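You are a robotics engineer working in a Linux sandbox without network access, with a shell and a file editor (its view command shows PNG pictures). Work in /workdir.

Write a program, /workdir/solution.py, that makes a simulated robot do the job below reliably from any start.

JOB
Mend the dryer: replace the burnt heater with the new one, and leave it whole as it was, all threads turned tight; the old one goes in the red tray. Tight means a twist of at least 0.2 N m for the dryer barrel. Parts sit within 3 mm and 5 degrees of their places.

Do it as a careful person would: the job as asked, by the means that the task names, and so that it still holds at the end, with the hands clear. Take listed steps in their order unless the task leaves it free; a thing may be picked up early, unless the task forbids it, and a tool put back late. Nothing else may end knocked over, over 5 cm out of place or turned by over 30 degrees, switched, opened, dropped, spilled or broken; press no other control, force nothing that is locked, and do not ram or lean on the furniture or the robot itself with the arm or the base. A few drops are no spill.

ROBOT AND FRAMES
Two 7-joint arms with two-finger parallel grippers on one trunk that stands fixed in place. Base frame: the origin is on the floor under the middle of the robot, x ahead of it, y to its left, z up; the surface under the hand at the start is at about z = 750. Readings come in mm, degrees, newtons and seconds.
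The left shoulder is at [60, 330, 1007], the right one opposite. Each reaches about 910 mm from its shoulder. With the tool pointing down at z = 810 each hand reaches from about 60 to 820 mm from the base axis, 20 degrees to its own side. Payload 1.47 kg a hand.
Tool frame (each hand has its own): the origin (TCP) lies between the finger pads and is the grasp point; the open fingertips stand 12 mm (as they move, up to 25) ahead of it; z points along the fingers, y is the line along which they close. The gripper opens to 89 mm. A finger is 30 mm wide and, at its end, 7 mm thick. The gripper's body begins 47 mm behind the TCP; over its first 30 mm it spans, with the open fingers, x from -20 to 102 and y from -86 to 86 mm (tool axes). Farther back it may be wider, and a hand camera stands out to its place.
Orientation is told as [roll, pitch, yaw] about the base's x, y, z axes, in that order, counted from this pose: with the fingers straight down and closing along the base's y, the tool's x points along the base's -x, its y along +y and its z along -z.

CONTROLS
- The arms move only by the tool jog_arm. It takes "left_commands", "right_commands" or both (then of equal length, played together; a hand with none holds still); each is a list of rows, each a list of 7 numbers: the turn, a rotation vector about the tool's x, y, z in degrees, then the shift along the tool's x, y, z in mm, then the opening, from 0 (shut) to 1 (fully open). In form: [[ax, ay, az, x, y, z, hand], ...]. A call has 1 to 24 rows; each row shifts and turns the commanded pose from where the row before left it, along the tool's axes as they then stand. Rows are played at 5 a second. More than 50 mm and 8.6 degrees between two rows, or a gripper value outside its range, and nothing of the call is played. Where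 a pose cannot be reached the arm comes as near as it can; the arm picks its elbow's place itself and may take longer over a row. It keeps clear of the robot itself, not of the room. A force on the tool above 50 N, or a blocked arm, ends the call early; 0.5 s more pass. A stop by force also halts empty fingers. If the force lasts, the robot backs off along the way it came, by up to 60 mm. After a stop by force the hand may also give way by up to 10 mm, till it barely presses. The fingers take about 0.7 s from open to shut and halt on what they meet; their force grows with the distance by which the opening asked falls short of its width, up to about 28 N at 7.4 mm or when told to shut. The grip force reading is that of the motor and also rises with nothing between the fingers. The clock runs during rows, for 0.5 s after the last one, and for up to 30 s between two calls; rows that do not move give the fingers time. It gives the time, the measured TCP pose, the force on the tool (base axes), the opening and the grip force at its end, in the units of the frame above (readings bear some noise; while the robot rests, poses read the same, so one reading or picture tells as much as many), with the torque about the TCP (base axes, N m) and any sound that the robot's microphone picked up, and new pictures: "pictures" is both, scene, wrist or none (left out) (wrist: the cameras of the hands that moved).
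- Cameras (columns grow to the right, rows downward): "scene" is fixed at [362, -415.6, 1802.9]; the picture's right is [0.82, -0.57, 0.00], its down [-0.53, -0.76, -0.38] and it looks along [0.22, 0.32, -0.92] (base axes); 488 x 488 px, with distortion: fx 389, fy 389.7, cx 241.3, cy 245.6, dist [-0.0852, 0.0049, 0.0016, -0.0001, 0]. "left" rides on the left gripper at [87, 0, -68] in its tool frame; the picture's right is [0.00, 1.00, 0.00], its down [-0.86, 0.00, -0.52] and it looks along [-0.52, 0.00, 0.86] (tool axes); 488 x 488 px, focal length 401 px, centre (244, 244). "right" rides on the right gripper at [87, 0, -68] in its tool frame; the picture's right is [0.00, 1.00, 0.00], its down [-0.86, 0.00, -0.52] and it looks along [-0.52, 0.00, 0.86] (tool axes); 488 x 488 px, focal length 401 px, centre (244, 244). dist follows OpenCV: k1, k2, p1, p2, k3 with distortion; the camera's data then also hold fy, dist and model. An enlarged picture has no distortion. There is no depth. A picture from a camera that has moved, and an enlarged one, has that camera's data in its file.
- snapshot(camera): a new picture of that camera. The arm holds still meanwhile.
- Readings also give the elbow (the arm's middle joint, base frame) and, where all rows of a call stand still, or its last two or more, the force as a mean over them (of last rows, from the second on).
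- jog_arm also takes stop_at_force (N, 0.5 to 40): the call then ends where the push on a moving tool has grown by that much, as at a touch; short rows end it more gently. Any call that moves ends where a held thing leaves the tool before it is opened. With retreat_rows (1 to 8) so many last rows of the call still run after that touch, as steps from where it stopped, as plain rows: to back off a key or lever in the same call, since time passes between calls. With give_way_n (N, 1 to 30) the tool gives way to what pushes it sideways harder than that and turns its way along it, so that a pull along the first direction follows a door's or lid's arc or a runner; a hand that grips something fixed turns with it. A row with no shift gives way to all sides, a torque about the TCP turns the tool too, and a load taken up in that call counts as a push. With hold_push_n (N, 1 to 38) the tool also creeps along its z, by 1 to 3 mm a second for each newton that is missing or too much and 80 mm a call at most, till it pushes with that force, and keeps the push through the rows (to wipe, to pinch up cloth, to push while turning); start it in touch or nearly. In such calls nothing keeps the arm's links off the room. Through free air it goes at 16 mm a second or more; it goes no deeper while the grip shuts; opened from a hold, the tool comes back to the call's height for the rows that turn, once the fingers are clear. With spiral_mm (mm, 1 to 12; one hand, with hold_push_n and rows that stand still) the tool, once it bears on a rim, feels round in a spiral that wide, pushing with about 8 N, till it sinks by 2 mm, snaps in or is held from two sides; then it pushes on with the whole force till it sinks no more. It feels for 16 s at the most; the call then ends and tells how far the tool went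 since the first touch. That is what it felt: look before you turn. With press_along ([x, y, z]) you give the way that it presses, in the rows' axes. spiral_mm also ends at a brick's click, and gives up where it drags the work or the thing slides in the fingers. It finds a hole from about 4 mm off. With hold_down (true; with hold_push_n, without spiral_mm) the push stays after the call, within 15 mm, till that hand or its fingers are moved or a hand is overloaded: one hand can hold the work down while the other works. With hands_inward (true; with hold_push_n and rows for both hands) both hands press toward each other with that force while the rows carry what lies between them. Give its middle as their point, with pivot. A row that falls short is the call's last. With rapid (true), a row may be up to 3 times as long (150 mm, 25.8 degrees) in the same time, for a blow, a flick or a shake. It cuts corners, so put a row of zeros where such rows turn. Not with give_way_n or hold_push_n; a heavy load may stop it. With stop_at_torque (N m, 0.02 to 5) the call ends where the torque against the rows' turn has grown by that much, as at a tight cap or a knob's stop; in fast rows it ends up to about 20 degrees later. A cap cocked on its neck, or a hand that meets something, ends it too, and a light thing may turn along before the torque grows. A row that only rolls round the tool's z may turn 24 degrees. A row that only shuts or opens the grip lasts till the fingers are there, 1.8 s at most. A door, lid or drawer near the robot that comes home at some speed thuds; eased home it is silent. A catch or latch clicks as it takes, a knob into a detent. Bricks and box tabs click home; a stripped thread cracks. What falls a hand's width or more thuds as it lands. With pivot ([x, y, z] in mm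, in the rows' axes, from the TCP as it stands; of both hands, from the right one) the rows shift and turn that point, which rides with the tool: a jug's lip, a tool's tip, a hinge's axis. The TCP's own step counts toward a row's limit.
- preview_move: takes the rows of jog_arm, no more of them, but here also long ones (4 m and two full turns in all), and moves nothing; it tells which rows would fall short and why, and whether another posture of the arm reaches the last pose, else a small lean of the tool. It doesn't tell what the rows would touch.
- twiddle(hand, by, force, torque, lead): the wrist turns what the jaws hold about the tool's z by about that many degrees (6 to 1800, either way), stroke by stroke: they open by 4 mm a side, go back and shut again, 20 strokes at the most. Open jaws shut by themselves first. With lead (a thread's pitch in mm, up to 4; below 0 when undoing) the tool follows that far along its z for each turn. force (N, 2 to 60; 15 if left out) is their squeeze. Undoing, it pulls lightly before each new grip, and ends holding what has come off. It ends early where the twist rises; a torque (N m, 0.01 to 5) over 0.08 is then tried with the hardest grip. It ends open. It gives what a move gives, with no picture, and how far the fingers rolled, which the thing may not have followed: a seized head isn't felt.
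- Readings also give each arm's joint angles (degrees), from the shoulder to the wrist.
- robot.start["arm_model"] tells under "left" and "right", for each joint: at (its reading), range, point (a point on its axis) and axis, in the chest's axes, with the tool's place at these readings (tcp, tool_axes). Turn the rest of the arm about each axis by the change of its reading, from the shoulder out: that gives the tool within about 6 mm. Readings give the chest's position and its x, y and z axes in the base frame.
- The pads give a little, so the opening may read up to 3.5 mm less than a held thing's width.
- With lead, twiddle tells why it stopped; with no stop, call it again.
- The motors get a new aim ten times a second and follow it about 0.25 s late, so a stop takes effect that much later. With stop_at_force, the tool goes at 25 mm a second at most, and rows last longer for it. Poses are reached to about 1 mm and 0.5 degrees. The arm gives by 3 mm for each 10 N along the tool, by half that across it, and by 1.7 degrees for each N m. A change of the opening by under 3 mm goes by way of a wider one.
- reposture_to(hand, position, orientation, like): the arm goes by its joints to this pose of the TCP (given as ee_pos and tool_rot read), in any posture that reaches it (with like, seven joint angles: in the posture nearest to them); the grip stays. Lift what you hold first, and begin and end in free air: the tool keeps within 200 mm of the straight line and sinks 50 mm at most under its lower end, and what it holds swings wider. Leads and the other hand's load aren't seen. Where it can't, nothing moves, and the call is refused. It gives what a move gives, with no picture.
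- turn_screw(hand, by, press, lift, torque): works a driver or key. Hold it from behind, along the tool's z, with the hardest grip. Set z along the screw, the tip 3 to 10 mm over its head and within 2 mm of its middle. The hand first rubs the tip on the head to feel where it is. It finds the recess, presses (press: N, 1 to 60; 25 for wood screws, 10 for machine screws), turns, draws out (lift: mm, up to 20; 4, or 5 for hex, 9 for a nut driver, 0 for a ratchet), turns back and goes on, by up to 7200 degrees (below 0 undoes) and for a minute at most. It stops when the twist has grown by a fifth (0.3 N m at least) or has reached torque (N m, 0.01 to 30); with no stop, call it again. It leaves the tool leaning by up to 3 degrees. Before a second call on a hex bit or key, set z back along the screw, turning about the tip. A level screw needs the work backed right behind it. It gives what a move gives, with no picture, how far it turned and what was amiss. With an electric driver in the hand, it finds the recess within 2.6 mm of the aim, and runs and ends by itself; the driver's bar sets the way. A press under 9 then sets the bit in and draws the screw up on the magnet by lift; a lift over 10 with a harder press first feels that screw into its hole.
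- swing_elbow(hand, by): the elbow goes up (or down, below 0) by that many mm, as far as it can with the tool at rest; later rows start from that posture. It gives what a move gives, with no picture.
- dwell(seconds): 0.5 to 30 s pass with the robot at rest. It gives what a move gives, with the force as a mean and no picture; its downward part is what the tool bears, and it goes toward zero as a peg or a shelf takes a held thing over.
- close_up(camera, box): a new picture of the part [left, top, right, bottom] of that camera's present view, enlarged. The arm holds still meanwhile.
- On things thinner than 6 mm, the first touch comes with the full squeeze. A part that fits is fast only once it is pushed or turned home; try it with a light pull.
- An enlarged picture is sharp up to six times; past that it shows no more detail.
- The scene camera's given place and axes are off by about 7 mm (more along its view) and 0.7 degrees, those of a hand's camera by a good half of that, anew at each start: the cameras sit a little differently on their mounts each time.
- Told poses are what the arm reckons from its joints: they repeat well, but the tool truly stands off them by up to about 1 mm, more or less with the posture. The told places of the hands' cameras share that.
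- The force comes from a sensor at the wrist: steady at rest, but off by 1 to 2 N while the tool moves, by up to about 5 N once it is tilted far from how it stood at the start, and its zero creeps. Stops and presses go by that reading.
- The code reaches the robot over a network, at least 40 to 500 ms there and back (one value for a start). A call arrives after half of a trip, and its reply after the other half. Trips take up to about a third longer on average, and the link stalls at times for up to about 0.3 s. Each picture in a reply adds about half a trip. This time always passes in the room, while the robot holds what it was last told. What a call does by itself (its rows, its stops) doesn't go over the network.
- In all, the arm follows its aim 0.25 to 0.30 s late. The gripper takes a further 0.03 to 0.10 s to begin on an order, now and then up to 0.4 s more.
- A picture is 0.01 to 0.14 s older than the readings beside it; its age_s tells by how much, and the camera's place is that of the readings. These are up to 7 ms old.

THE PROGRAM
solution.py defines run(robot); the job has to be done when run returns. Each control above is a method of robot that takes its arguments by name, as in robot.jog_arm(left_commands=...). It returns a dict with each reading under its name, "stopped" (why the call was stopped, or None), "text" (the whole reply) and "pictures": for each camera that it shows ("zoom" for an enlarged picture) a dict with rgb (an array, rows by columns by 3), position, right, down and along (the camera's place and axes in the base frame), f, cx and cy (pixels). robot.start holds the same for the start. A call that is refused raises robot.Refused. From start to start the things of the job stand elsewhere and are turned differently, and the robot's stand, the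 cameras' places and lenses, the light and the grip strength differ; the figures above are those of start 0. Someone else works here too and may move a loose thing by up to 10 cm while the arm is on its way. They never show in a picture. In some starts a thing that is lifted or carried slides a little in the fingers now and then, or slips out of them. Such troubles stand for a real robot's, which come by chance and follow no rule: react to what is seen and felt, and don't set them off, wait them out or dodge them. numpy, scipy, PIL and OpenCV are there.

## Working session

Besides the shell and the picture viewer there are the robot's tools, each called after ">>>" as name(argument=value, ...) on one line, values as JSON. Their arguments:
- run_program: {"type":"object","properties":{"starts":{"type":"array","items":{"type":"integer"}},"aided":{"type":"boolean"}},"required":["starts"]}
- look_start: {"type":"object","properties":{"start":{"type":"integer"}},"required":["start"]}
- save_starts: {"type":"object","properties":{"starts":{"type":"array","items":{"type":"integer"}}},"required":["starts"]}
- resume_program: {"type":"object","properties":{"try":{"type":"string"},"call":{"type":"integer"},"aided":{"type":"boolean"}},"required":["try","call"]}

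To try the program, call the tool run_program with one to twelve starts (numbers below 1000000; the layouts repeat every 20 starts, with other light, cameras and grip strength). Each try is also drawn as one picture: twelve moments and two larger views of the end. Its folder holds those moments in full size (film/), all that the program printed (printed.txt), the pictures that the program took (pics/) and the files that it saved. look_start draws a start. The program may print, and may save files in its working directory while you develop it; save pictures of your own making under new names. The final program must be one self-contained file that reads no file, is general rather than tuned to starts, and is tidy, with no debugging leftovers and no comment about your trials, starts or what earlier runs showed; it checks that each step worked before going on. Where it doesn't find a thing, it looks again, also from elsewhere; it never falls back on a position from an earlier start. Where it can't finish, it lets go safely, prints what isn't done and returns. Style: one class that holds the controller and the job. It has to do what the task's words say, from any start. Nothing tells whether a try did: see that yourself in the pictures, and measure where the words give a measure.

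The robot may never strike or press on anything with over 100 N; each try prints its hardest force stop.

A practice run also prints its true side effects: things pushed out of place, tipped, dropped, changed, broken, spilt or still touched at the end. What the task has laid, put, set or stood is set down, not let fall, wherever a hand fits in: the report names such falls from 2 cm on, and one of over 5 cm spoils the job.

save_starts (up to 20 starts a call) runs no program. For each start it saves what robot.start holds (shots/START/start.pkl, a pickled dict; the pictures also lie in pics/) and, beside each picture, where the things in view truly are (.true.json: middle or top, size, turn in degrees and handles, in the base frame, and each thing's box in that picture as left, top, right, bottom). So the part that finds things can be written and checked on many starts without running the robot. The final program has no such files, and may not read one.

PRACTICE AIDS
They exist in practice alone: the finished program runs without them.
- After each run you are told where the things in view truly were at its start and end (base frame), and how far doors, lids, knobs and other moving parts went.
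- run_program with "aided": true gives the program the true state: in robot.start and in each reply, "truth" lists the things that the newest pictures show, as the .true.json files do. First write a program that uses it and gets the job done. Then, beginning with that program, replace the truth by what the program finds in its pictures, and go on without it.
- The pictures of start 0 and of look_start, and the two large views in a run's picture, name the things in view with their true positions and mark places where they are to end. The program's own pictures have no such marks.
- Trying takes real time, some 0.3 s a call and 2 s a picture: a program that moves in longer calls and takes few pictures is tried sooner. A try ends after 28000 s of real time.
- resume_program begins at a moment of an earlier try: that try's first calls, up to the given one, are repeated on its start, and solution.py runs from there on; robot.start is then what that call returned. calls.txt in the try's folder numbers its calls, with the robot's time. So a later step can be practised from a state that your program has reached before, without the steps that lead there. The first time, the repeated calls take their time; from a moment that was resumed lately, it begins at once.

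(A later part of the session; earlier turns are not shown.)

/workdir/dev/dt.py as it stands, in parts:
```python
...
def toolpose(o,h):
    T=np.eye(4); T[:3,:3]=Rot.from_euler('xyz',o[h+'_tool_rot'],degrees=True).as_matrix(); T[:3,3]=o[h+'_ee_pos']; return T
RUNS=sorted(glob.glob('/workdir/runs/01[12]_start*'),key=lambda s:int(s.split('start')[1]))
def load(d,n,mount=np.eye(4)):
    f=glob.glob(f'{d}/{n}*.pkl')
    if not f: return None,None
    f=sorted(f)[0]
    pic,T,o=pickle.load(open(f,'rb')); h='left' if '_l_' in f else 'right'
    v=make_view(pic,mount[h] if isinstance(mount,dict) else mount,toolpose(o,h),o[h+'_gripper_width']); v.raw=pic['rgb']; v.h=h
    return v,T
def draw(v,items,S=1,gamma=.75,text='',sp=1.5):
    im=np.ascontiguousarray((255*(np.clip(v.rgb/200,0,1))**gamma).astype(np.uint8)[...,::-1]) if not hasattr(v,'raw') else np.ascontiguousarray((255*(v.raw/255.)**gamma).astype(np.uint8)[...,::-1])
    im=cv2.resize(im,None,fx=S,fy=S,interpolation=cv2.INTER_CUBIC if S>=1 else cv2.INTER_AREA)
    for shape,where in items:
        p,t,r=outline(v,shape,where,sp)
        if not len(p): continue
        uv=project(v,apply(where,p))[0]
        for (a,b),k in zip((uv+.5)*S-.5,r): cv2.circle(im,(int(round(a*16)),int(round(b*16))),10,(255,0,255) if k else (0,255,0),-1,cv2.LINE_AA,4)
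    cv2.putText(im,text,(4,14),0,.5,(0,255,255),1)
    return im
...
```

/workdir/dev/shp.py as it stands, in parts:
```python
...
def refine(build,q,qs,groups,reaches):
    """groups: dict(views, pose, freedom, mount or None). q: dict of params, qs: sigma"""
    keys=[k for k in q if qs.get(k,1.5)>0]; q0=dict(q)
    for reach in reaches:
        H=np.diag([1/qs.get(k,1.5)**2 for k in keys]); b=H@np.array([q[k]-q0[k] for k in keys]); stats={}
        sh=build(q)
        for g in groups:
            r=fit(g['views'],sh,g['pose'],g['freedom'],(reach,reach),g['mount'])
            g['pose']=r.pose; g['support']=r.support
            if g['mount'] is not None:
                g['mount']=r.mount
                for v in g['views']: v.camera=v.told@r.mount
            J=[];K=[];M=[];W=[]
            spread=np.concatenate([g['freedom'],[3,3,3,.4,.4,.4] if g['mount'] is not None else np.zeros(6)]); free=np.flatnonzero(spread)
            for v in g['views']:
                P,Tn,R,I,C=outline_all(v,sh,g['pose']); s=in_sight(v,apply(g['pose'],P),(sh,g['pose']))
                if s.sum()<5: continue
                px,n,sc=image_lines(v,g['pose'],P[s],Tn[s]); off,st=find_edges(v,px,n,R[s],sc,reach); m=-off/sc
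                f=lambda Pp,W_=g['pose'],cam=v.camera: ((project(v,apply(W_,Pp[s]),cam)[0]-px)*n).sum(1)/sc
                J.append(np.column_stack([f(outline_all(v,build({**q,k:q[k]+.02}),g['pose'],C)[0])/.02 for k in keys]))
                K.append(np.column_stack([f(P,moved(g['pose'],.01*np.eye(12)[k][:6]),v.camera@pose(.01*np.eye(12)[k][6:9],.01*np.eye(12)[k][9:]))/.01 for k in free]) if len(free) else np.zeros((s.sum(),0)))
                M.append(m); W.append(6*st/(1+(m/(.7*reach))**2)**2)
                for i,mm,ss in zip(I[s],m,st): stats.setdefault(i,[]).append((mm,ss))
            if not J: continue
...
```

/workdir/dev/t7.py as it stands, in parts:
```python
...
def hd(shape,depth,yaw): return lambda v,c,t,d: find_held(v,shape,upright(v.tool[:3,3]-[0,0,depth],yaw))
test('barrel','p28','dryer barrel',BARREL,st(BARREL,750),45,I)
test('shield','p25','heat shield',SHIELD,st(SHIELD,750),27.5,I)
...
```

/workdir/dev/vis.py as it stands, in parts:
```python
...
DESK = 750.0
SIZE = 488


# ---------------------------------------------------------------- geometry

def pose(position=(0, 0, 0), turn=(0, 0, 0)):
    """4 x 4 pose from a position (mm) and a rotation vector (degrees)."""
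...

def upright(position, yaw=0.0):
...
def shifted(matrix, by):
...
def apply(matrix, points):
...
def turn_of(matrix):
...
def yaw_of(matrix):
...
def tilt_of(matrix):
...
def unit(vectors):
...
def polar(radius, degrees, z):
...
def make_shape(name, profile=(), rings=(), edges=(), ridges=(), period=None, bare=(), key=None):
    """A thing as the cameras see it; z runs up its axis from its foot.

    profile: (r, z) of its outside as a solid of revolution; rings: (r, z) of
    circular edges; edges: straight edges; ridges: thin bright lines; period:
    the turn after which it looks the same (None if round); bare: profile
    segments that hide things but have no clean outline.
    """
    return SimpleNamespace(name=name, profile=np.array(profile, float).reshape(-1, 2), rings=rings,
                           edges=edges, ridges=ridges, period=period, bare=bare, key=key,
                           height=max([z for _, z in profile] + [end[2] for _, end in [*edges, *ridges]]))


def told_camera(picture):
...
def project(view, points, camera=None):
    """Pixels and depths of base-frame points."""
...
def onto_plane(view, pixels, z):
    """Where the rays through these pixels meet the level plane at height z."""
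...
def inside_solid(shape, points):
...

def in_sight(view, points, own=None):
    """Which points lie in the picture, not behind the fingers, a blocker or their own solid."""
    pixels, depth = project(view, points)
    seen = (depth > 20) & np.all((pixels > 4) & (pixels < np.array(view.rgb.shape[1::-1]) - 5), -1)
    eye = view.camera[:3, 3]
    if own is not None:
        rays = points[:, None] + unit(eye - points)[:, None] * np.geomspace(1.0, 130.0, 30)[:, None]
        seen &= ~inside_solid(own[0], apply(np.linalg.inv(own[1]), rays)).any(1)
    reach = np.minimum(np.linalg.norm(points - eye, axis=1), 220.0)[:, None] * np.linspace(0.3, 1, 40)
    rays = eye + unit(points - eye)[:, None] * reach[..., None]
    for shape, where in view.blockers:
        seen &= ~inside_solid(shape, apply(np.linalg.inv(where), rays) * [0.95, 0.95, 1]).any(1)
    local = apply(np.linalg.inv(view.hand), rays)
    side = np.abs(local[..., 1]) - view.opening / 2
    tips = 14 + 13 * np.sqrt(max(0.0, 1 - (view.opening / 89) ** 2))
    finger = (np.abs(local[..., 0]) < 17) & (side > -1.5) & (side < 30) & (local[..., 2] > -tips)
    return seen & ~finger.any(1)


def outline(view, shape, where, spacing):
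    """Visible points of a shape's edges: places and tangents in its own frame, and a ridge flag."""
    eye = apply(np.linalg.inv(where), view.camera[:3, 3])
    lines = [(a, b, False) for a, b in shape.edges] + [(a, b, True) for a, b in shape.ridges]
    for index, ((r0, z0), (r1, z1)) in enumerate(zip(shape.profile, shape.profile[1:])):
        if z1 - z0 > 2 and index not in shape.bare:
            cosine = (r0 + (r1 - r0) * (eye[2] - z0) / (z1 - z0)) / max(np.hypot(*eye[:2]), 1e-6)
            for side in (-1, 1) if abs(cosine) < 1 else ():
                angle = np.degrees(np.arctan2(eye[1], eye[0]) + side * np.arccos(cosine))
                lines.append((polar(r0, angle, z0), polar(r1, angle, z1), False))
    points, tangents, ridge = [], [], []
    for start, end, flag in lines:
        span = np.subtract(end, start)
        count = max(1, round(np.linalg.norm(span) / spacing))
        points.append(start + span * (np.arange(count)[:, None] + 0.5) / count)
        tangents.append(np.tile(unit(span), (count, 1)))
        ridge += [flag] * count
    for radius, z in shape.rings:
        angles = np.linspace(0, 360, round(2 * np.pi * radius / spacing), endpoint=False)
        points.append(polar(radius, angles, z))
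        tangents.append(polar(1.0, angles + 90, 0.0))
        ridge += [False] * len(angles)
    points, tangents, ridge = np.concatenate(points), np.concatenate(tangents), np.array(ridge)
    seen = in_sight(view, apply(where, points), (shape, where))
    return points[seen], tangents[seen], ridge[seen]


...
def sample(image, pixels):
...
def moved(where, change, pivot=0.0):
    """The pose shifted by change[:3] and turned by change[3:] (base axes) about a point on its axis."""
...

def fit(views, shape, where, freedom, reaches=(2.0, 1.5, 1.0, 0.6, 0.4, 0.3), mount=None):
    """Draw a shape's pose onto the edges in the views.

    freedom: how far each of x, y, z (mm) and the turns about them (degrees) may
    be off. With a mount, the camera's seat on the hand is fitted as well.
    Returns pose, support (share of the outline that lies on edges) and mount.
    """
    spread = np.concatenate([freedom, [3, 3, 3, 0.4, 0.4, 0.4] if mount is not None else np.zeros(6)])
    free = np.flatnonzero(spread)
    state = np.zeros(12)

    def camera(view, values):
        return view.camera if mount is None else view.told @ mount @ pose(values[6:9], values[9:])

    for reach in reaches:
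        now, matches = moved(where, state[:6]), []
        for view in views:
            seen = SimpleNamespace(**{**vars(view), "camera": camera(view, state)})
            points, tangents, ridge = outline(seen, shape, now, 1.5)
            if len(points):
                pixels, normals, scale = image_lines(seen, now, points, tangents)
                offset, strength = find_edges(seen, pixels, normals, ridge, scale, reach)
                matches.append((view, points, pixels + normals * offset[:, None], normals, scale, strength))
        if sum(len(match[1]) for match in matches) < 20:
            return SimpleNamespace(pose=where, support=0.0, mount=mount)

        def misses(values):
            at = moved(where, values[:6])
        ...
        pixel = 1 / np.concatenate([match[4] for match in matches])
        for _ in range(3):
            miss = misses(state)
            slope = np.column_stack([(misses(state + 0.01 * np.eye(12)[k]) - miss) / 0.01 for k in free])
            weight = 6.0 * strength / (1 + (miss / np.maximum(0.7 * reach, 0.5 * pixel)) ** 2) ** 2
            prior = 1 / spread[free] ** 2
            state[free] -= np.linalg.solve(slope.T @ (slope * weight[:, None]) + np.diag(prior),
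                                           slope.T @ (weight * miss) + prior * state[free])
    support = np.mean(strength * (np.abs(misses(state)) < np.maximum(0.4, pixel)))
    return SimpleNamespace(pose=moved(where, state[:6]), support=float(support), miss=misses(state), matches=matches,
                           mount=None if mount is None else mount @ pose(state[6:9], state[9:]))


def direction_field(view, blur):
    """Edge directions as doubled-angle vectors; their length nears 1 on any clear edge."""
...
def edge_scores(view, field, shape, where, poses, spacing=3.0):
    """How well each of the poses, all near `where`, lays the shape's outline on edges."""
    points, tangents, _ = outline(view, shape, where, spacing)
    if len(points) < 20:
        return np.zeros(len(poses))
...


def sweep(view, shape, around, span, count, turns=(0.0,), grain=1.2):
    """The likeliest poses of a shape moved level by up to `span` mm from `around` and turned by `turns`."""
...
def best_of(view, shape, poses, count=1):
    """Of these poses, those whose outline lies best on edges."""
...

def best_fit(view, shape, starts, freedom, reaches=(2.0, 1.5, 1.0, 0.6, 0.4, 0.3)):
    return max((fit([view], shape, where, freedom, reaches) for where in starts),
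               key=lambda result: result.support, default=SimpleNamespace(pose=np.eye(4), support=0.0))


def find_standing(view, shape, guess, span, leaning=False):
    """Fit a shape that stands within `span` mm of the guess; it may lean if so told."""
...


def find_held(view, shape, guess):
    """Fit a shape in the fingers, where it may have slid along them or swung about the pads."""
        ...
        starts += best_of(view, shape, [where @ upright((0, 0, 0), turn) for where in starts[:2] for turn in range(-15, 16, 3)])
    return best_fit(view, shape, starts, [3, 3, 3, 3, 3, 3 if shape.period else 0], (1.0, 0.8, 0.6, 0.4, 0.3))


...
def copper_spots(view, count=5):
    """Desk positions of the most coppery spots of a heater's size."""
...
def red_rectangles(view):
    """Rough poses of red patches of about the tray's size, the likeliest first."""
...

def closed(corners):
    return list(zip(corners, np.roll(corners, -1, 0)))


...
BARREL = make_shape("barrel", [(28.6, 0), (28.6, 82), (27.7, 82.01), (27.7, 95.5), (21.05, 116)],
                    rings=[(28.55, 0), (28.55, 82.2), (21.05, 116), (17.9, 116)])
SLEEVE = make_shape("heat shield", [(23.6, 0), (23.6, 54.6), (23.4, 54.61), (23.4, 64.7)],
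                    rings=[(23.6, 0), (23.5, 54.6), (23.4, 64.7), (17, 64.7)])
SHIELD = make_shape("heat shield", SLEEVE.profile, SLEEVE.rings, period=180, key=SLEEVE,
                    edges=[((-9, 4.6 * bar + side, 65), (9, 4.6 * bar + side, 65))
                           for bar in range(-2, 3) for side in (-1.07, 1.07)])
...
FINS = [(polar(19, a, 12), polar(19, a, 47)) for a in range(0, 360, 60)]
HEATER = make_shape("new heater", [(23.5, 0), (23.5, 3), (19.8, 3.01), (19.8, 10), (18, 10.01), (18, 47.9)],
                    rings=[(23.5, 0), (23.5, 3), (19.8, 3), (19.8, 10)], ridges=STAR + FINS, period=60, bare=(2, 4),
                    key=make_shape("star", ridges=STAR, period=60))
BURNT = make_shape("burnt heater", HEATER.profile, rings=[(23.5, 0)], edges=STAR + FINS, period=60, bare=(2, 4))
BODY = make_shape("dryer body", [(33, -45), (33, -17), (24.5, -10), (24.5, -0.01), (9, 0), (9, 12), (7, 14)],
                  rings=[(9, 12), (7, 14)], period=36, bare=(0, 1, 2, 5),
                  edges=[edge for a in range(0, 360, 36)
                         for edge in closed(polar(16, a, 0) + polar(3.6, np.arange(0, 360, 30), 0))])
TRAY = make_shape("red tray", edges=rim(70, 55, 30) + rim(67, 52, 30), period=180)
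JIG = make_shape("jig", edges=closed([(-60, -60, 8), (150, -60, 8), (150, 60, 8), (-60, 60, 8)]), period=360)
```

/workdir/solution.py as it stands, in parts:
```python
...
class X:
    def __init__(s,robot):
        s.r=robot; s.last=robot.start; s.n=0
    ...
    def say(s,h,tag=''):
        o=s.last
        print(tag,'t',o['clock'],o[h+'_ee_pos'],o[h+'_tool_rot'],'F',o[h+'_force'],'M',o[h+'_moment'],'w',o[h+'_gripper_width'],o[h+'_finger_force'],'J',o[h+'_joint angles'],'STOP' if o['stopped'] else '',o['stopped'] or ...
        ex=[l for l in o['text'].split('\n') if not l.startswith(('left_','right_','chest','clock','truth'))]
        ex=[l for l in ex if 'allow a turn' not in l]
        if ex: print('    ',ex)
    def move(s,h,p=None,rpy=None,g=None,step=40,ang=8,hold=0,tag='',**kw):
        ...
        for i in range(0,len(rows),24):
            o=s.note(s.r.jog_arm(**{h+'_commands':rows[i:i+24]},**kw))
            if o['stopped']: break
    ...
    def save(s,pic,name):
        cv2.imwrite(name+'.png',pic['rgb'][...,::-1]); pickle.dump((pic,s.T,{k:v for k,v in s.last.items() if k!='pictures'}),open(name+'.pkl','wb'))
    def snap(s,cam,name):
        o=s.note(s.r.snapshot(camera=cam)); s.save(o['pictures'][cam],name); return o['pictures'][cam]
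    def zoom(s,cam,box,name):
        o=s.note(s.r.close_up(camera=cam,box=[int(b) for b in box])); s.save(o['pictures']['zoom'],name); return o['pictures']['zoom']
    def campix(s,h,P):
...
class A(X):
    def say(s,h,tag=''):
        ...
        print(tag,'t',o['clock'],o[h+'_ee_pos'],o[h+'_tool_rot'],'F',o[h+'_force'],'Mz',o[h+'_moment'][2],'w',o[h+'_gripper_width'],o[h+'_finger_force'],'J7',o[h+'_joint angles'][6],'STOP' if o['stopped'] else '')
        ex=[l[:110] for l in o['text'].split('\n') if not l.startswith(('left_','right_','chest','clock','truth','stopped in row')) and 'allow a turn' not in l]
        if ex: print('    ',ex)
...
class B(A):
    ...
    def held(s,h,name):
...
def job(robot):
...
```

View /workdir/v.png

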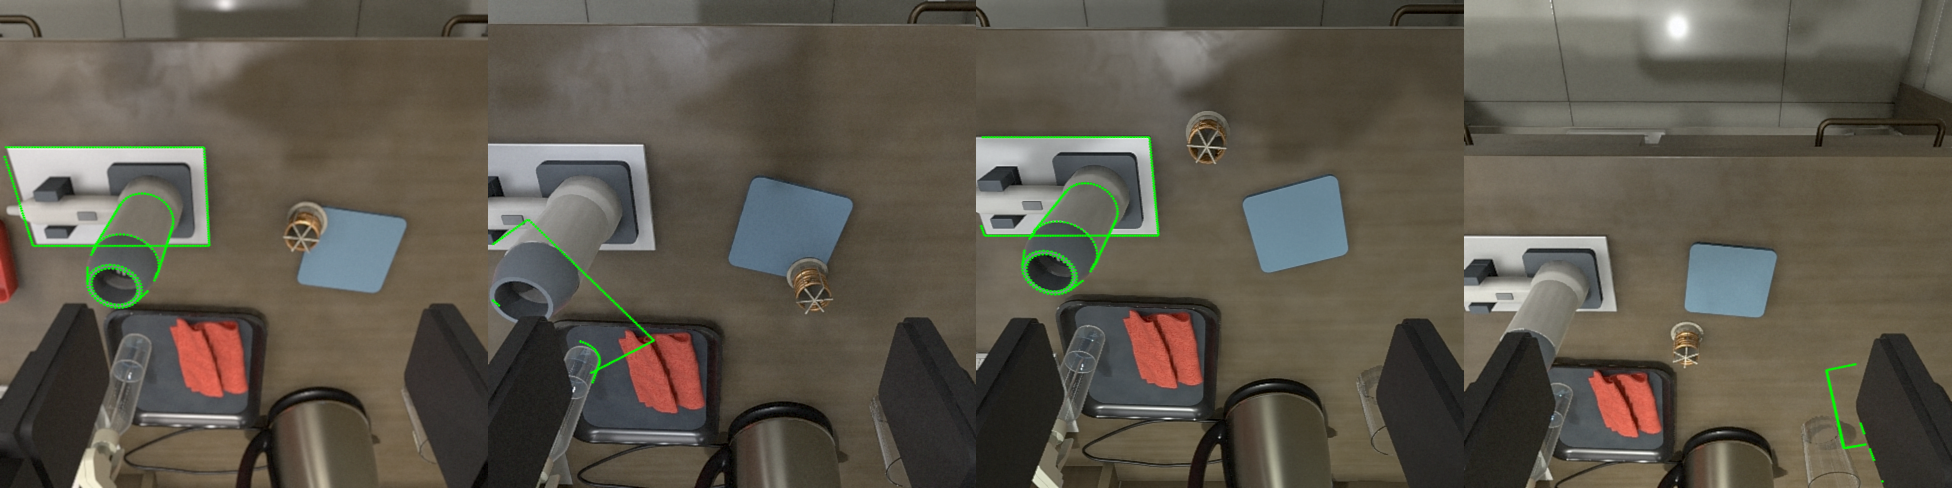

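```bash
cd /workdir/dev; python - <<'E'
s=open('vis.py').read()
a=s.index("def in_sight("); b=s.index("def outline(")
s=s[:a]+'''def in_sight(view, points):
    """Which points lie in the picture and not behind the fingers or a blocker."""
    pixels, depth = project(view, points)
    seen = (depth > 20) & np.all((pixels > 4) & (pixels < SIZE - 5), -1)
    eye = view.camera[:3, 3]
    reach = np.minimum(np.linalg.norm(points - eye, axis=1), 220.0)[:, None] * np.linspace(0.3, 1, 40)
    rays = eye + unit(points - eye)[:, None] * reach[..., None]
    for shape, where in view.blockers:
        seen &= ~inside_solid(shape, apply(np.linalg.inv(where), rays) * [0.97, 0.97, 1]).any(1)
    local = apply(np.linalg.inv(view.hand), rays)
    side = np.abs(local[..., 1]) - view.opening / 2
    tips = 14 + 13 * np.sqrt(max(0.0, 1 - (view.opening / OPEN) ** 2))
    finger = (np.abs(local[..., 0]) < 17) & (side > -1.5) & (side < 30) & (local[..., 2] > -tips)
    return seen & ~finger.any(1)


'''+s[b:]
s=s.replace('''    """Visible points of a shape's edges: places and tangents in its own frame, and a ridge flag."""''','''    """Visible points of a shape's edges.

    Gives their places and tangents in the shape's frame, which of them are
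    ridges, and the share of the outline that nothing else hides.
    """''')
s=s.replace('''    seen = in_sight(view, apply(where, points), (shape, where))
    return points[seen], tangents[seen], ridge[seen]
''','''    rays = points[:, None] + unit(eye - points)[:, None] * np.geomspace(1.0, 130.0, 24)[:, None]
    facing = ~inside_solid(shape, rays).any(1)
    seen = facing & in_sight(view, apply(where, points))
    return points[seen], tangents[seen], ridge[seen], seen.sum() / max(facing.sum(), 1)
''')
s=s.replace("now, matches = moved(where, state[:6]), []","now, matches, shares = moved(where, state[:6]), [], []")
s=s.replace("            points, tangents, ridge = outline(seen, shape, now, 1.5)\n","            points, tangents, ridge, share = outline(seen, shape, now, 1.5)\n            shares.append(share)\n")
s=s.replace("    points, tangents, _ = outline(view, shape, where, spacing)\n","    points, tangents = outline(view, shape, where, spacing)[:2]\n")
s=s.replace('''    support = np.mean(strength * (np.abs(misses(state)) < np.maximum(0.4, pixel)))
    return SimpleNamespace(pose=moved(where, state[:6]), support=float(support), miss=misses(state), matches=matches,
''','''    support = np.mean(strength * (np.abs(misses(state)) < np.maximum(0.4, pixel))) * min(1.0, np.mean(shares) / visible)
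    return SimpleNamespace(pose=moved(where, state[:6]), support=float(support),
''')
s=s.replace("reaches=(2.0, 1.5, 1.0, 0.6, 0.4, 0.3), mount=None):","reaches=REACHES, visible=0.8, mount=None):")
s=s.replace('''def best_fit(view, shape, starts, freedom, reaches=(2.0, 1.5, 1.0, 0.6, 0.4, 0.3)):
    return max((fit([view], shape, where, freedom, reaches) for where in starts),''','''def best_fit(view, shape, starts, freedom, reaches=REACHES, visible=0.8):
    return max((fit([view], shape, where, freedom, reaches, visible) for where in starts),''')
s=s.replace("3 if shape.period else 0], (1.0, 0.8, 0.6, 0.4, 0.3))","3 if shape.period else 0], (1.0, 0.8, 0.6, 0.4, 0.3), 0.3)")
s=s.replace("SIZE = 488\n","SIZE = 488\nOPEN = 89.0\nREACHES = (2.0, 1.5, 1.0, 0.6, 0.4, 0.3)\n")
s=s.replace('''def closed(''','''def clutter(view, spots, radius):
    """For each desk spot, the share of the disc round it that is not plain, visible desk."""
    pixels = np.stack(np.meshgrid(np.arange(SIZE), np.arange(SIZE)), -1)
    light = np.log(view.rgb + 5)
    change = light - np.median(light[SIZE // 8:SIZE * 5 // 8].reshape(-1, 3), 0)
    tint = np.ptp(change, axis=2)
    foreign = (tint > 0.35) | (np.abs(change.mean(2)) > 0.7) | (np.linalg.norm(direction_field(view, 1.0), axis=2) > 0.45)
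    disc = np.concatenate([polar(r, np.linspace(0, 360, int(r), endpoint=False), 0) for r in np.arange(4, radius, 4)])
    shares = []
    for spot in spots:
        points = spot + disc
        seen = in_sight(view, points[::7]).all()
        shares.append(sample(foreign.astype(np.float32), project(view, points)[0][None]).mean() if seen else 1.0)
    return np.array(shares)


def closed(''').replace("    pixels = np.stack(np.meshgrid(np.arange(SIZE), np.arange(SIZE)), -1)\n","")
open('vis.py','w').write(s)
s=open('dt.py').read().replace("p,t,r=outline(v,shape,where,sp)","p,t,r,_=outline(v,shape,where,sp)"); open('dt.py','w').write(s)
s=open('shp.py').read().replace("s=in_sight(v,apply(g['pose'],P),(sh,g['pose']))","eye=apply(np.linalg.inv(g['pose']),v.camera[:3,3]); s=in_sight(v,apply(g['pose'],P))&~inside_solid(sh,P[:,None]+unit(eye-P)[:,None]*np.geomspace(1,130,24)[:,None]).any(1)").replace("(reach,reach),g['mount'])","(reach,reach),.3,g['mount'])"); open('shp.py','w').write(s)
E
cat > job.py <<'E'

# ---------------------------------------------------------------- the job

# Heights of the parts' feet on the assembled dryer.
SEAT = {"barrel": DESK + 54, "heat shield": DESK + 67, "new heater": DESK + 64, "burnt heater": DESK + 64,
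        "dryer body": DESK + 64}
# How far above its foot a part is held, and how wide it is there.
HOLD = {"barrel": (76, 57), "heat shield": (38, 47), "new heater": (37, 38), "burnt heater": (37, 38)}
THREAD_TURN, THREAD_RISE, STROKE = 1080.0, 6.0, 216.0
TIGHT = 0.35
TRAY_FLOOR = DESK + 4

SIDE = {"left": 1, "right": -1}
WORK_YAW = 20.0
WRIST_LENGTH, ARM_REACH = 247.0, 712.0
TO_TOOL = np.array([-1.0, 1.0, -1.0])


class DryerMender:
    """Replaces the dryer's heater. Hand poses are the tool's with z up and x ahead.

    LookupError means that a thing is not where it should be, so the step can be
    tried anew; RuntimeError means that the job cannot go on.
    """

    def __init__(self, robot):
        self.robot = robot
        self.now = dict(robot.start)
        self.opening = {hand: 1.0 for hand in SIDE}
        self.mount = {hand: np.eye(4) for hand in SIDE}
        self.camera_to_hand = {hand: np.linalg.inv(told_camera(robot.start["pictures"][hand])) @ self.hand_pose(hand)
                               for hand in SIDE}
        self.held = {hand: None for hand in SIDE}
        self.grasp = {}
        self.where = {}
        self.stack_top = SEAT["barrel"] + BARREL.height
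        self.bars_yaw = None

    # ------------------------------------------------------------ motion

    def hand_pose(self, hand):
        turn = Rotation.from_euler("xyz", self.now[f"{hand}_tool_rot"], degrees=True)
        return pose(self.now[f"{hand}_ee_pos"], turn.as_rotvec(degrees=True))

    def load(self, hand):
        """Force and torque on the resting tool."""
        self.now.update(self.robot.dwell(seconds=0.5))
        return np.array(self.now[f"{hand}_force"]), np.array(self.now[f"{hand}_moment"])

    def winding(self, hand, where):
        """How far a hand pose is rolled toward the side on which the wrist has room."""
        return (SIDE[hand] * yaw_of(where) + 50) % 360 - 50

    def work_pose(self, hand, position, winding=WORK_YAW):
        return upright(position, SIDE[hand] * winding)

    def overreach(self, hand, where):
        shoulder = apply(pose(self.now["chest position"]), (60, 330 * SIDE[hand], 0))
        return np.linalg.norm(apply(where, (0, 0, WRIST_LENGTH)) - shoulder) - ARM_REACH

    def play(self, hand, rows, **stops):
        """Play rows of (turn, shift) in the hand's axes; tells whether one of the stops ended them."""
        rows = [[*map(float, turn * TO_TOOL), *map(float, shift * TO_TOOL), self.opening[hand]] for turn, shift in rows]
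        for first in range(0, len(rows), 24):
            self.now.update(self.robot.jog_arm(**{f"{hand}_commands": rows[first:first + 24]}, **stops))
            if self.now["stopped"]:
                break
        stopped = self.now["stopped"]
        if self.held[hand]:
            if stopped:
                self.load(hand)
            if self.now[f"{hand}_gripper_width"] < HOLD[self.held[hand].name][1] - 9:
                shape, self.held[hand] = self.held[hand], None
                raise LookupError(f"the {shape.name} left the fingers")
        if stopped and not stops:
            raise RuntimeError(f"the {hand} arm was stopped: {stopped}")
        return bool(stopped)

    def move(self, hand, goal, step=40.0, touch=None):
        """Go straight to a hand pose; with `touch` (N), tells whether a push that hard ended the move."""
        if self.overreach(hand, goal) > 4:
            raise RuntimeError(f"a place is out of the {hand} arm's reach")
        start = self.hand_pose(hand)
        ends = [np.array([*where[:3, 3], *turn_of(where @ upright((0, 0, 0), -yaw_of(where)))[:2],
                          SIDE[hand] * self.winding(hand, where)]) for where in (start, goal)]
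        span = ends[1] - ends[0]
        count = int(max(np.linalg.norm(span[:3]) / step, np.linalg.norm(span[3:]) / 7.5)) + 1
        path = [pose(way[:3], (*way[3:5], 0)) @ upright((0, 0, 0), way[5]) for way in np.linspace(*ends, count + 1)]
        steps = [np.linalg.inv(a) @ b for a, b in zip(path, path[1:])] + [np.eye(4)] * (0 if touch else 2)
        if self.play(hand, [(turn_of(s), s[:3, 3]) for s in steps], **({"stop_at_force": touch} if touch else {})):
            return True
        miss = np.linalg.inv(goal) @ self.hand_pose(hand)
        if np.linalg.norm(miss[:3, 3]) > 12 or np.linalg.norm(turn_of(miss)) > 4:
            raise RuntimeError(f"the {hand} arm fell short of its goal")
        return False

    def settle(self, hand, goal):
        """Work off what the arm's friction leaves of a move."""
        for _ in range(4):
            miss = np.linalg.inv(goal) @ self.hand_pose(hand)
            if np.linalg.norm(miss[:2, 3]) < 0.25 and abs(miss[2, 3]) < 0.6 and tilt_of(miss) < 0.2:
                return
            self.move(hand, goal)

    def rise(self, hand, by, step=20.0):
        self.move(hand, shifted(self.hand_pose(hand), (0, 0, by)), step)

    def travel(self, hand, goal, clear=0.0):
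        """Go up, across and down, keeping the hand and what it holds above the work."""
        start = self.hand_pose(hand)
        if np.linalg.norm(goal[:2, 3] - start[:2, 3]) > 20 or abs(self.winding(hand, goal) - self.winding(hand, start)) > 20:
            below = 25.0 if self.held[hand] is None else -self.grasp[hand][2, 3]
            level = max(self.stack_top + below + 32, DESK + 175, clear)
            if start[2, 3] < level - 5:
                self.rise(hand, level - start[2, 3])
            if goal[2, 3] < level - 5:
                self.move(hand, shifted(goal, (0, 0, level - goal[2, 3])))
        self.move(hand, goal, 30.0)

    def roll(self, hand, by, step=24.0, **stops):
        count = int(np.ceil(abs(by) / step))
        return self.play(hand, [(np.array([0, 0, by / count]), np.zeros(3))] * count, **stops)

    def set_fingers(self, hand, width):
        self.held[hand] = None
        self.opening[hand] = min(width / OPEN, 1.0)
        self.play(hand, [(np.zeros(3), np.zeros(3))] * 2)

    def grip(self, hand, shape):
        self.set_fingers(hand, 0)
        if abs(self.now[f"{hand}_gripper_width"] - HOLD[shape.name][1]) > 6:
            self.set_fingers(hand, OPEN)
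            raise LookupError(f"the fingers did not close on the {shape.name}")
        self.held[hand] = shape

    def release(self, hand):
        self.set_fingers(hand, HOLD[self.held[hand].name][1] + 18)

    def rest(self, hand):
        self.travel(hand, self.work_pose(hand, (400, 420 * SIDE[hand], DESK + 330)))

    # ------------------------------------------------------------ seeing

    def look(self, hand, shape=None, where=None, margin=15.0):
        """A picture from the hand's camera: all of its view, or enlarged on a shape."""
        box = [0, 0, SIZE, SIZE]
        if shape:
            lens = self.robot.start["pictures"][hand]
            camera = self.hand_pose(hand) @ np.linalg.inv(self.camera_to_hand[hand]) @ self.mount[hand]
            whole = SimpleNamespace(camera=camera, f=lens["f"], centre=np.array([lens["cx"], lens["cy"]]))
            rims = [polar(shape.radius + margin, np.arange(0, 360, 20), z) for z in (-margin / 2, shape.height)]
            pixels = np.clip(project(whole, apply(where, np.concatenate(rims)))[0], 0, SIZE)
            side = int(np.clip(np.ptp(pixels, axis=0).max(), SIZE / 5, SIZE))
            left, top = np.clip((pixels.min(0) + pixels.max(0) - side) / 2, 0, SIZE - side).astype(int).tolist()
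            box = [left, top, left + side, top + side]
        picture = self.robot.close_up(camera=hand, box=box)["pictures"]["zoom"]
        view = make_view(picture, self.mount[hand], told_camera(picture) @ self.camera_to_hand[hand],
                         self.now[f"{hand}_gripper_width"])
        return view

    def viewpoints(self, hand, centre):
        """Hand poses high over the desk that look at a spot, then at what lies around it."""
        for x, y in ((0, 0), (-110, 0), (60, 170), (60, -170), (-110, 170), (-110, -170), (0, 330), (0, -330)):
            where = self.work_pose(hand, (max(centre[0] + x - 90, 280), centre[1] + y - SIDE[hand] * 35, DESK + 340))
            while self.overreach(hand, where) > -15:
                where = shifted(where, -15 * unit(where[:3, 3] - (60, 330 * SIDE[hand], DESK + 340)))
            if SIDE[hand] * where[1, 3] > -130:
                yield where

    def search(self, hand, shape, centre, z):
        """Look round from high up for a shape that stands at height z."""
        for viewpoint in self.viewpoints(hand, centre):
            self.travel(hand, viewpoint)
            self.set_fingers(hand, OPEN)
            wide = self.look(hand)
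            if shape is TRAY:
                found = best_fit(wide, TRAY, red_rectangles(wide)[:2], [5, 5, 0, 0, 0, 5], (5, 4, 3, 2, 1, 0.6))
                if found.support > 0.6:
                    return found.pose
                continue
            if shape is HEATER:
                guesses = [upright(spot) for spot in copper_spots(wide)]
            else:
                guesses = sweep(wide, shape.key or shape, upright(onto_plane(wide, wide.centre, z)), 360, 4, grain=2.2)
            for guess in guesses:
                found = find_standing(self.look(hand, shape, guess, 30), shape, guess, 24, shape is HEATER)
                if found.support > 0.58:
                    return found.pose
        raise RuntimeError(f"the {shape.name} is nowhere to be seen")

    def inspect(self, hand, shape, guess, leaning=False, winding=WORK_YAW):
        """Measure a standing shape from close above; None if it is not near the guess."""
        for _ in range(3):
            top = apply(guess, (0, 0, shape.height))
            viewpoint = self.work_pose(hand, top + (0, 0, 45), winding)
            self.travel(hand, viewpoint)
            found = find_standing(self.look(hand, shape, guess, 20), shape, guess, 16, leaning)
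            if found.support < 0.55:
                return None
            guess = found.pose
            if np.linalg.norm(apply(guess, (0, 0, shape.height)) - top) < 8:
                break
        return guess

    def calibrate(self, hand, shape, guess):
        """Find how the camera truly sits on the hand, from views all round a standing shape."""
        views, places, z = [], [], guess[2, 3]
        for above, winding in ((110, WORK_YAW), (40, WORK_YAW), (40, WORK_YAW + 105), (40, WORK_YAW + 210)):
            goal = self.work_pose(hand, [*guess[:2, 3], z + shape.height + above], winding)
            if winding == WORK_YAW:
                self.travel(hand, goal)
            else:
                self.roll(hand, SIDE[hand] * 105)
                self.move(hand, goal)
            view = self.look(hand, shape, guess, 25)
            found = max((find_standing(view, shape, shifted(guess, (0, 0, dz)), 20) for dz in (-8, 0, 8)),
                        key=lambda result: result.support)
            if found.support < 0.45:
                raise RuntimeError(f"the {hand} camera does not make out the {shape.name}")
            views.append(view)
            places.append(found.pose[:3, 3] - (0, 0, z))
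            if len(views) == 1:
                guess = shifted(found.pose, (0, 0, z - found.pose[2, 3]))
        slopes = np.vstack([np.hstack([-view.told[:3, :3], np.eye(3)[:, :2]]) for view in views])
        rough = np.linalg.lstsq(slopes, np.concatenate(places), rcond=None)[0]
        found = fit(views, shape, upright([*rough[3:], z], yaw_of(guess)), [2, 2, 0, 0, 0, 2 if shape.period else 0],
                    mount=pose(rough[:3]))
        if found.support < 0.55:
            raise RuntimeError(f"the {hand} camera's views of the {shape.name} do not agree")
        self.mount[hand] = found.mount
        return found.pose

    def check_grasp(self, hand):
        """Measure anew how the held part sits in the fingers; gives its pose."""
        shape = self.held[hand]
        guess = self.hand_pose(hand) @ self.grasp[hand]
        view = self.look(hand, shape, shifted(guess, (0, 0, -8)), 12)
        found = find_held(view, shape, guess)
        if found.support < 0.5:
            raise RuntimeError(f"the {shape.name} cannot be made out in the fingers")
        self.grasp[hand] = np.linalg.inv(view.hand) @ found.pose
        return found.pose

    # ---------------------------------------------------------- planning

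    def obstacles(self, but):
        """What is known to stand on the desk, as upright cylinders: x, y, radius, top."""
        jig = self.where["jig"]
        posts = [(*jig[:2, 3], 34, self.stack_top), (*jig[:2, 3], 56, DESK + 42)]
        posts += [(*apply(jig, (x, 0, 0))[:2], 42, DESK + 52) for x in (60, 100, 135)]
        if "red tray" in self.where:
            posts += [(*apply(self.where["red tray"], np.add(a, np.subtract(b, a) * t))[:2], 8, DESK + 30)
                      for a, b in rim(68, 53, 0, 0) for t in np.linspace(0, 1, 12)]
        posts += [(*self.where[shape.name][:2, 3], shape.radius, self.where[shape.name][2, 3] + shape.height)
                  for shape in (BARREL, SHIELD, BURNT, HEATER) if shape.name in self.where and shape is not but]
        return np.array(posts)

    def clearance(self, where, width, but):
        """Least distance of the gripper's lower corners from the obstacles."""
        corners = [(x, side * (width / 2 + out), z) for x in (-15, 15) for side in (-1, 1) for out, z in ((8, -22), (30, 15))]
        corners += [(x, y, 45) for x in (20, -20, -60, -102) for y in (-86, -43, 0, 43, 86)] + [(-125, 0, 50)]
        points, posts = apply(where, corners)[:, None], self.obstacles(but)
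        aside = np.linalg.norm(points[..., :2] - posts[:, :2], axis=2) - posts[:, 2]
        return np.maximum(aside, points[..., 2] - posts[:, 3]).min()

    def best_hand_pose(self, hand, shape, choices, on_desk=True):
        """Of hand poses that all serve, the one best for the wrist, the reach and the things around."""
        def cost(where):
            winding = self.winding(hand, where)
            room = self.clearance(where, HOLD[shape.name][1] + 24, shape) if on_desk else np.inf
            return (abs(winding - WORK_YAW) + 30 * max(-winding, winding - 245, 0) + 20 * max(15 - room, 0)
                    + 100 * max(self.overreach(hand, where), 0))
        return min(choices, key=cost)

    def free_spot(self, hand, shape):
        """A bare place on the desk, on the hand's own side of the dryer, to stand a part on."""
        dryer = self.where["jig"][:3, 3]
        wish = dryer + (-85, 250 * SIDE[hand], 0)
        for viewpoint in self.viewpoints(hand, wish):
            self.travel(hand, viewpoint)
            self.set_fingers(hand, OPEN)
            view = self.look(hand)
            posts = self.obstacles(shape)
            spots = [wish + (x, y, 0) for x in range(-60, 121, 15) for y in range(-210, 211, 15)]
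            spots = [spot for spot in spots
                     if (np.linalg.norm(spot[:2] - posts[:, :2], axis=1) - posts[:, 2]).min() > 55
                     and self.overreach(hand, upright(spot + (0, 0, 230))) < -15
                     and self.clearance(self.work_pose(hand, spot + (0, 0, HOLD[shape.name][0])), OPEN, shape) > 18]
            shares = clutter(view, spots, 62)
            if len(spots) and shares.min() < 0.1:
                return min(zip(spots, shares), key=lambda item: np.linalg.norm(item[0] - wish) + 3000 * item[1])[0]
        raise RuntimeError("there is no free place on the desk")

    # ---------------------------------------------------------- handling

    def close_on(self, hand, shape, where, goal):
        """Lower the open hand over a part to the pose `goal` and grip it."""
        depth, width = HOLD[shape.name]
        self.travel(hand, goal @ pose((0, 0, shape.height - depth + 30)))
        self.set_fingers(hand, width + 24)
        blocked = self.move(hand, goal @ pose((0, 0, 6)), 4.0, touch=4)
        if not blocked:
            self.settle(hand, goal)
            view = self.look(hand, shape, where, 12)
            found = find_held(view, shape, where)
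            self.grasp[hand] = np.linalg.inv(view.hand) @ found.pose
        if blocked or found.support < 0.5 or np.linalg.norm(found.pose[:3, 3] - where[:3, 3]) > 4:
            self.rise(hand, shape.height - depth + 35)
            raise LookupError(f"the {shape.name} is not between the fingers")
        self.grip(hand, shape)

    def grip_poses(self, shape, where):
        spins = range(90, 450, 60) if shape.period == 60 else range(0, 360, 5)
        return [where @ upright((0, 0, HOLD[shape.name][0]), spin) for spin in spins]

    def pick_from_desk(self, hand, shape):
        """Find a part wherever it stands on the desk and lift it."""
        leaning = shape is HEATER
        where = self.inspect(hand, shape, self.where[shape.name], leaning)
        if where is None:
            where = self.inspect(hand, shape, self.search(hand, shape, self.where[shape.name][:3, 3], DESK), leaning)
        if where is None:
            raise LookupError(f"the {shape.name} has moved")
        self.where[shape.name] = where
        self.close_on(hand, shape, where, self.best_hand_pose(hand, shape, self.grip_poses(shape, where)))
        del self.where[shape.name]
        self.rise(hand, 40, 10.0)
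        self.check_grasp(hand)

    def lift_off(self, hand, top):
        """Draw the held part straight up until it is well above `top`, the height of what stays."""
        self.stack_top = top
        for _ in range(3):
            foot = (self.hand_pose(hand) @ self.grasp[hand])[2, 3]
            if foot > top + 26:
                return
            self.rise(hand, top + 32 - foot, 8.0)
            self.check_grasp(hand)

    def carry_over(self, hand, target, on_desk):
        """Bring the held part upright over its target; gives the hand pose that would put it there."""
        shape = self.held[hand]
        turns = np.arange(0, 360, 5 if on_desk else shape.period or 360)
        choices = [target @ upright((0, 0, 0), turn) @ np.linalg.inv(self.grasp[hand]) for turn in turns]
        goal = self.best_hand_pose(hand, shape, choices, on_desk)
        target = goal @ self.grasp[hand]
        self.travel(hand, shifted(goal, (0, 0, 45 if on_desk else self.stack_top + 32 - target[2, 3])))
        self.check_grasp(hand)
        return target

    def set_down(self, hand, spot):
        """Stand the held part on a level spot, feeling for it, and draw the hand back."""
        shape = self.held[hand]
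        target = self.carry_over(hand, upright(spot), True)
        self.move(hand, shifted(target, (0, 0, 25)) @ np.linalg.inv(self.grasp[hand]), 10.0)
        touched = self.move(hand, shifted(target, (0, 0, -8)) @ np.linalg.inv(self.grasp[hand]), 2.0, touch=3)
        where = self.check_grasp(hand)
        if not touched or abs(where[2, 3] - spot[2]) > 4:
            self.rise(hand, 40, 10.0)
            raise RuntimeError(f"the {shape.name} found no footing")
        self.release(hand)
        self.where[shape.name] = upright(where[:3, 3], yaw_of(where))
        self.rise(hand, shape.height - HOLD[shape.name][0] + 45)

    def feel_ledge(self, hand, unloaded):
        """Press lightly, and tell from the torque on which side the held part's rim is caught."""
        self.rise(hand, -2.0)
        force, torque = np.subtract(self.load(hand), unloaded)
        self.rise(hand, 4.0)
        return unit(np.array([-torque[1], torque[0], 0.0])) if force[2] > 1 else np.zeros(3)

    def fit_on(self, hand, target, slack=1.3):
        """Lower the held part over the stack onto its seat, edging off every ledge that it meets."""
        shape = self.held[hand]
        target = self.carry_over(hand, target, False)
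        entry = self.stack_top - target[2, 3]
        self.move(hand, shifted(target, (0, 0, entry + 22)) @ np.linalg.inv(self.grasp[hand]))
        self.settle(hand, shifted(target, (0, 0, entry + 12)) @ np.linalg.inv(self.grasp[hand]))
        self.check_grasp(hand)
        self.settle(hand, shifted(target, (0, 0, entry + 5)) @ np.linalg.inv(self.grasp[hand]))
        unloaded = self.load(hand)
        aim = target
        for _ in range(14):
            self.move(hand, shifted(aim, (0, 0, -5)) @ np.linalg.inv(self.grasp[hand]), 2.0, touch=4)
            where = self.check_grasp(hand)
            above = where[2, 3] - target[2, 3]
            if above < slack:
                return where
            step = 0.7 * self.feel_ledge(hand, unloaded)
            aim = shifted(target, np.clip((where[:3, 3] - target[:3, 3] + step) * [1, 1, 0], -3, 3))
            self.settle(hand, shifted(aim, (0, 0, above + 2)) @ np.linalg.inv(self.grasp[hand]))
        self.lift_off(hand, self.stack_top)
        raise RuntimeError(f"the {shape.name} does not go onto its seat")

    def press_home(self, hand):
        """Push the held part home, let go of it and draw the hand back."""
        shape = self.held[hand]
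        self.rise(hand, -3.0)
        self.rise(hand, 0.0)
        self.release(hand)
        self.stack_top = SEAT[shape.name] + shape.height
        self.rise(hand, shape.height - HOLD[shape.name][0] + 45)

    def on_dryer(self, hand, shape, winding=WORK_YAW):
        """Measure a part that should sit on the dryer."""
        where = self.inspect(hand, shape, upright([*self.where["jig"][:2, 3], SEAT[shape.name]]), winding=winding)
        if where is None or abs(where[2, 3] - SEAT[shape.name]) > 2.5:
            raise RuntimeError(f"the {shape.name} does not sit on the dryer")
        return where

    # ------------------------------------------------------------- steps

    def find_things(self):
        self.rest("left")
        dryer = self.search("right", BARREL, (530, 0), SEAT["barrel"])
        view = self.look("right")
        plates = best_of(view, JIG, [upright([*dryer[:2, 3], DESK], yaw) for yaw in range(0, 360, 2)], 3)
        handle = yaw_of(best_fit(view, JIG, plates, [3, 3, 0, 0, 0, 3], (4, 3, 2, 1, 0.6)).pose)
        dryer = self.calibrate("right", BARREL, upright([*dryer[:2, 3], SEAT["barrel"]]))
        self.where["jig"] = upright([*dryer[:2, 3], DESK], handle)
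        self.where["red tray"] = self.search("right", TRAY, dryer[:2, 3] + (40, -250), DESK)
        self.where["new heater"] = self.search("left", HEATER, dryer[:2, 3] + (40, 280), DESK)
        self.rest("left")

    def take_off_barrel(self):
        hand = "right"
        spot = self.free_spot(hand, BARREL)
        where = self.on_dryer(hand, BARREL)
        axis = where[:3, 3] + (0, 0, HOLD["barrel"][0])
        self.close_on(hand, BARREL, where, self.work_pose(hand, axis, WORK_YAW + STROKE))
        turned = 0.0
        while True:
            self.roll(hand, STROKE)
            turned += STROKE
            if turned >= THREAD_TURN:
                self.roll(hand, 20)
                if self.comes_free(hand):
                    break
                if turned > 2 * THREAD_TURN:
                    raise RuntimeError("the barrel does not come off its thread")
            self.release(hand)
            self.roll(hand, SIDE[hand] * (WORK_YAW + STROKE - self.winding(hand, self.hand_pose(hand))))
            self.settle(hand, self.work_pose(hand, axis + (0, 0, THREAD_RISE * min(turned / THREAD_TURN, 1)), WORK_YAW + STROKE))
            self.grip(hand, BARREL)
        self.grasp[hand] = upright((0, 0, -HOLD["barrel"][0]), -SIDE[hand] * WORK_YAW)
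        self.lift_off(hand, SEAT["heat shield"] + SHIELD.height)
        self.set_down(hand, spot)

    def comes_free(self, hand):
        """Pull lightly: a barrel that is still on its thread brings the dryer's weight along."""
        self.rise(hand, 5.0, 2.0)
        if self.load(hand)[0][2] > -2.6:
            return True
        self.rise(hand, -5.0, 2.0)
        return False

    def take_off_shield(self):
        hand = "right"
        spot = self.free_spot(hand, SHIELD)
        where = self.on_dryer(hand, SHIELD)
        self.bars_yaw = yaw_of(where)
        self.close_on(hand, SHIELD, where, self.best_hand_pose(hand, SHIELD, self.grip_poses(SHIELD, where), False))
        self.rise(hand, 8.0, 2.0)
        for _ in range(8):
            self.now.update(self.robot.dwell(seconds=2))
            seat = upright([*where[:2, 3], SEAT["burnt heater"]])
            view = self.look(hand, BURNT, seat)
            view.blockers = [(SHIELD, view.hand @ self.grasp[hand])]
            flange = best_of(view, BURNT, [shifted(seat, (0, 0, dz)) for dz in np.arange(-1, 10, 0.5)])[0]
            if flange[2, 3] < seat[2, 3] + 2.5:
                break
        self.lift_off(hand, SEAT["burnt heater"] + BURNT.height)
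        self.set_down(hand, spot)

    def discard_burnt_heater(self):
        hand = "right"
        self.where["red tray"] = self.search(hand, TRAY, self.where["red tray"][:2, 3], DESK)
        where = self.on_dryer(hand, BURNT)
        self.close_on(hand, BURNT, where, self.best_hand_pose(hand, BURNT, self.grip_poses(BURNT, where), False))
        self.lift_off(hand, SEAT["dryer body"] + BODY.height)
        self.set_down(hand, np.array([*self.where["red tray"][:2, 3], TRAY_FLOOR]))
        if self.inspect(hand, BURNT, self.where["burnt heater"]) is None:
            raise RuntimeError("the burnt heater is not in the tray")
        self.rest(hand)

    def fit_new_heater(self):
        hand = "left"
        jig = self.where["jig"]
        body = self.calibrate(hand, BODY, upright([*jig[:2, 3], SEAT["dryer body"]], yaw_of(jig)))
        self.pick_from_desk(hand, HEATER)
        self.fit_on(hand, upright(body[:3, 3], yaw_of(jig)))
        self.press_home(hand)
        self.on_dryer(hand, HEATER)
        self.rest(hand)

    def refit_shield(self):
        hand = "right"
        heater = self.on_dryer(hand, HEATER)
        self.pick_from_desk(hand, SHIELD)
        self.fit_on(hand, upright(heater[:3, 3] + (0, 0, 3), self.bars_yaw))
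        self.press_home(hand)

    def refit_barrel(self):
        hand = "right"
        shield = self.on_dryer(hand, SHIELD)
        self.pick_from_desk(hand, BARREL)
        where = self.fit_on(hand, upright([*shield[:2, 3], shield[2, 3] - 13 + THREAD_RISE]), 2.6)
        self.stack_top = SEAT["barrel"] + BARREL.height + THREAD_RISE
        self.tighten(hand, where)
        self.release(hand)
        self.rise(hand, 85)
        self.on_dryer(hand, BARREL)

    def tighten(self, hand, where):
        turned = 0.0
        axis = self.hand_pose(hand)[:3, 3]
        while turned < 1.6 * THREAD_TURN:
            before = self.winding(hand, self.hand_pose(hand))
            self.rise(hand, -1.2)
            slow = turned > THREAD_TURN - 1.2 * STROKE
            stopped = self.roll(hand, -STROKE + (30 if slow else 0), 24.0, stop_at_torque=0.2)
            for _ in range(16 if slow or stopped else 0):
                torque = self.load(hand)[1][2]
                if torque > TIGHT:
                    return
                self.roll(hand, -np.clip((TIGHT - torque) / 0.025, 2, 8))
                if self.winding(hand, self.hand_pose(hand)) > 270:
                    break
            turned += self.winding(hand, self.hand_pose(hand)) - before
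            self.release(hand)
            self.roll(hand, SIDE[hand] * (WORK_YAW - self.winding(hand, self.hand_pose(hand))))
            self.settle(hand, self.work_pose(hand, axis - (0, 0, THREAD_RISE * min(turned / THREAD_TURN, 1))))
            self.grip(hand, BARREL)
        raise RuntimeError("the barrel does not tighten")

    def run(self):
        steps = [("find the dryer, the tray and the new heater", self.find_things),
                 ("take off the barrel", self.take_off_barrel),
                 ("take off the heat shield", self.take_off_shield),
                 ("put the burnt heater in the red tray", self.discard_burnt_heater),
                 ("fit the new heater", self.fit_new_heater),
                 ("refit the heat shield", self.refit_shield),
                 ("screw the barrel on tight", self.refit_barrel),
                 ("move the hands clear", lambda: self.rest("right"))]
        for index, (_, step) in enumerate(steps):
            try:
                step()
            except (LookupError, RuntimeError, self.robot.Refused) as trouble:
                print(f"Stopped because {trouble}. Not done: " + "; ".join(name for name, _ in steps[index:]) + ".")
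                return


def run(robot):
    DryerMender(robot).run()
E
python - <<'E'
s=open('/workdir/dev/vis.py').read()
s=s.replace("bare=bare, key=key,\n","bare=bare, key=key,\n                           radius=max([r for r, _ in profile], default=90.0),\n")
open('/workdir/dev/vis.py','w').write(s)
E
cat > hook.py <<'E'


# ======== development logging (not part of the final program)
import sys as _sys, pickle as _pk, traceback as _tb, functools as _ft, time as _time
_L=open('log.txt','w'); _S=SimpleNamespace(depth=0,n=0,truth={},job=None,view=None)
np.set_printoptions(precision=1,suppress=True,linewidth=200)
def _log(*a): print(' '*_S.depth+' '.join(str(x) for x in a),file=_L,flush=True)
def _f(x):
    if isinstance(x,np.ndarray) and x.shape==(4,4): return '<%s %s>'%(' '.join('%.1f'%v for v in x[:3,3]),' '.join('%.1f'%v for v in [*turn_of(x@upright((0,0,0),-yaw_of(x)))[:2],yaw_of(x)]))
    if isinstance(x,SimpleNamespace):
        if hasattr(x,'support'): return '%s sup %.2f'%(_f(x.pose),x.support)
        return getattr(x,'name','view')
    if isinstance(x,float): return '%.2f'%x
    if isinstance(x,tuple): return '('+' '.join(_f(v) if not isinstance(v,np.ndarray) else np.array2string(v,precision=2) for v in x)+')'
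    return str(x)[:60]
class _R:
    def __init__(s,r): s._r=r; s.start=r.start; s.Refused=r.Refused; s.calls=0
    def __getattr__(s,n):
        fn=getattr(s._r,n)
        def call(**kw):
            o=fn(**kw); s.calls+=1
            tr=o.get('truth')
            if tr and n in('close_up','snapshot'): _S.truth={t['name']:t for t in (tr['things'] if isinstance(tr,dict) else tr) if 'centre' in t}
            if n=='jog_arm':
                h='left' if 'left_commands' in kw else 'right'
                ex=[l[:140] for l in o['text'].split('\n') if not l.startswith(('left_','right_','chest','clock','truth','stopped in row')) and 'allow a turn' not in l and l.strip()]
                _log('.%d t%.0f %s n%d'%(s.calls,o['clock'],h[0],len(kw[h+'_commands'])),*o[h+'_ee_pos'],'|',*o[h+'_tool_rot'],'F',*o[h+'_force'],'M',*o[h+'_moment'],'w',o[h+'_gripper_width'],'J7',round(o[h+'_joint angles'][6]),'STOP '+o['stopped'][:90] if o['stopped'] else '',ex or '')
            return o
        return call
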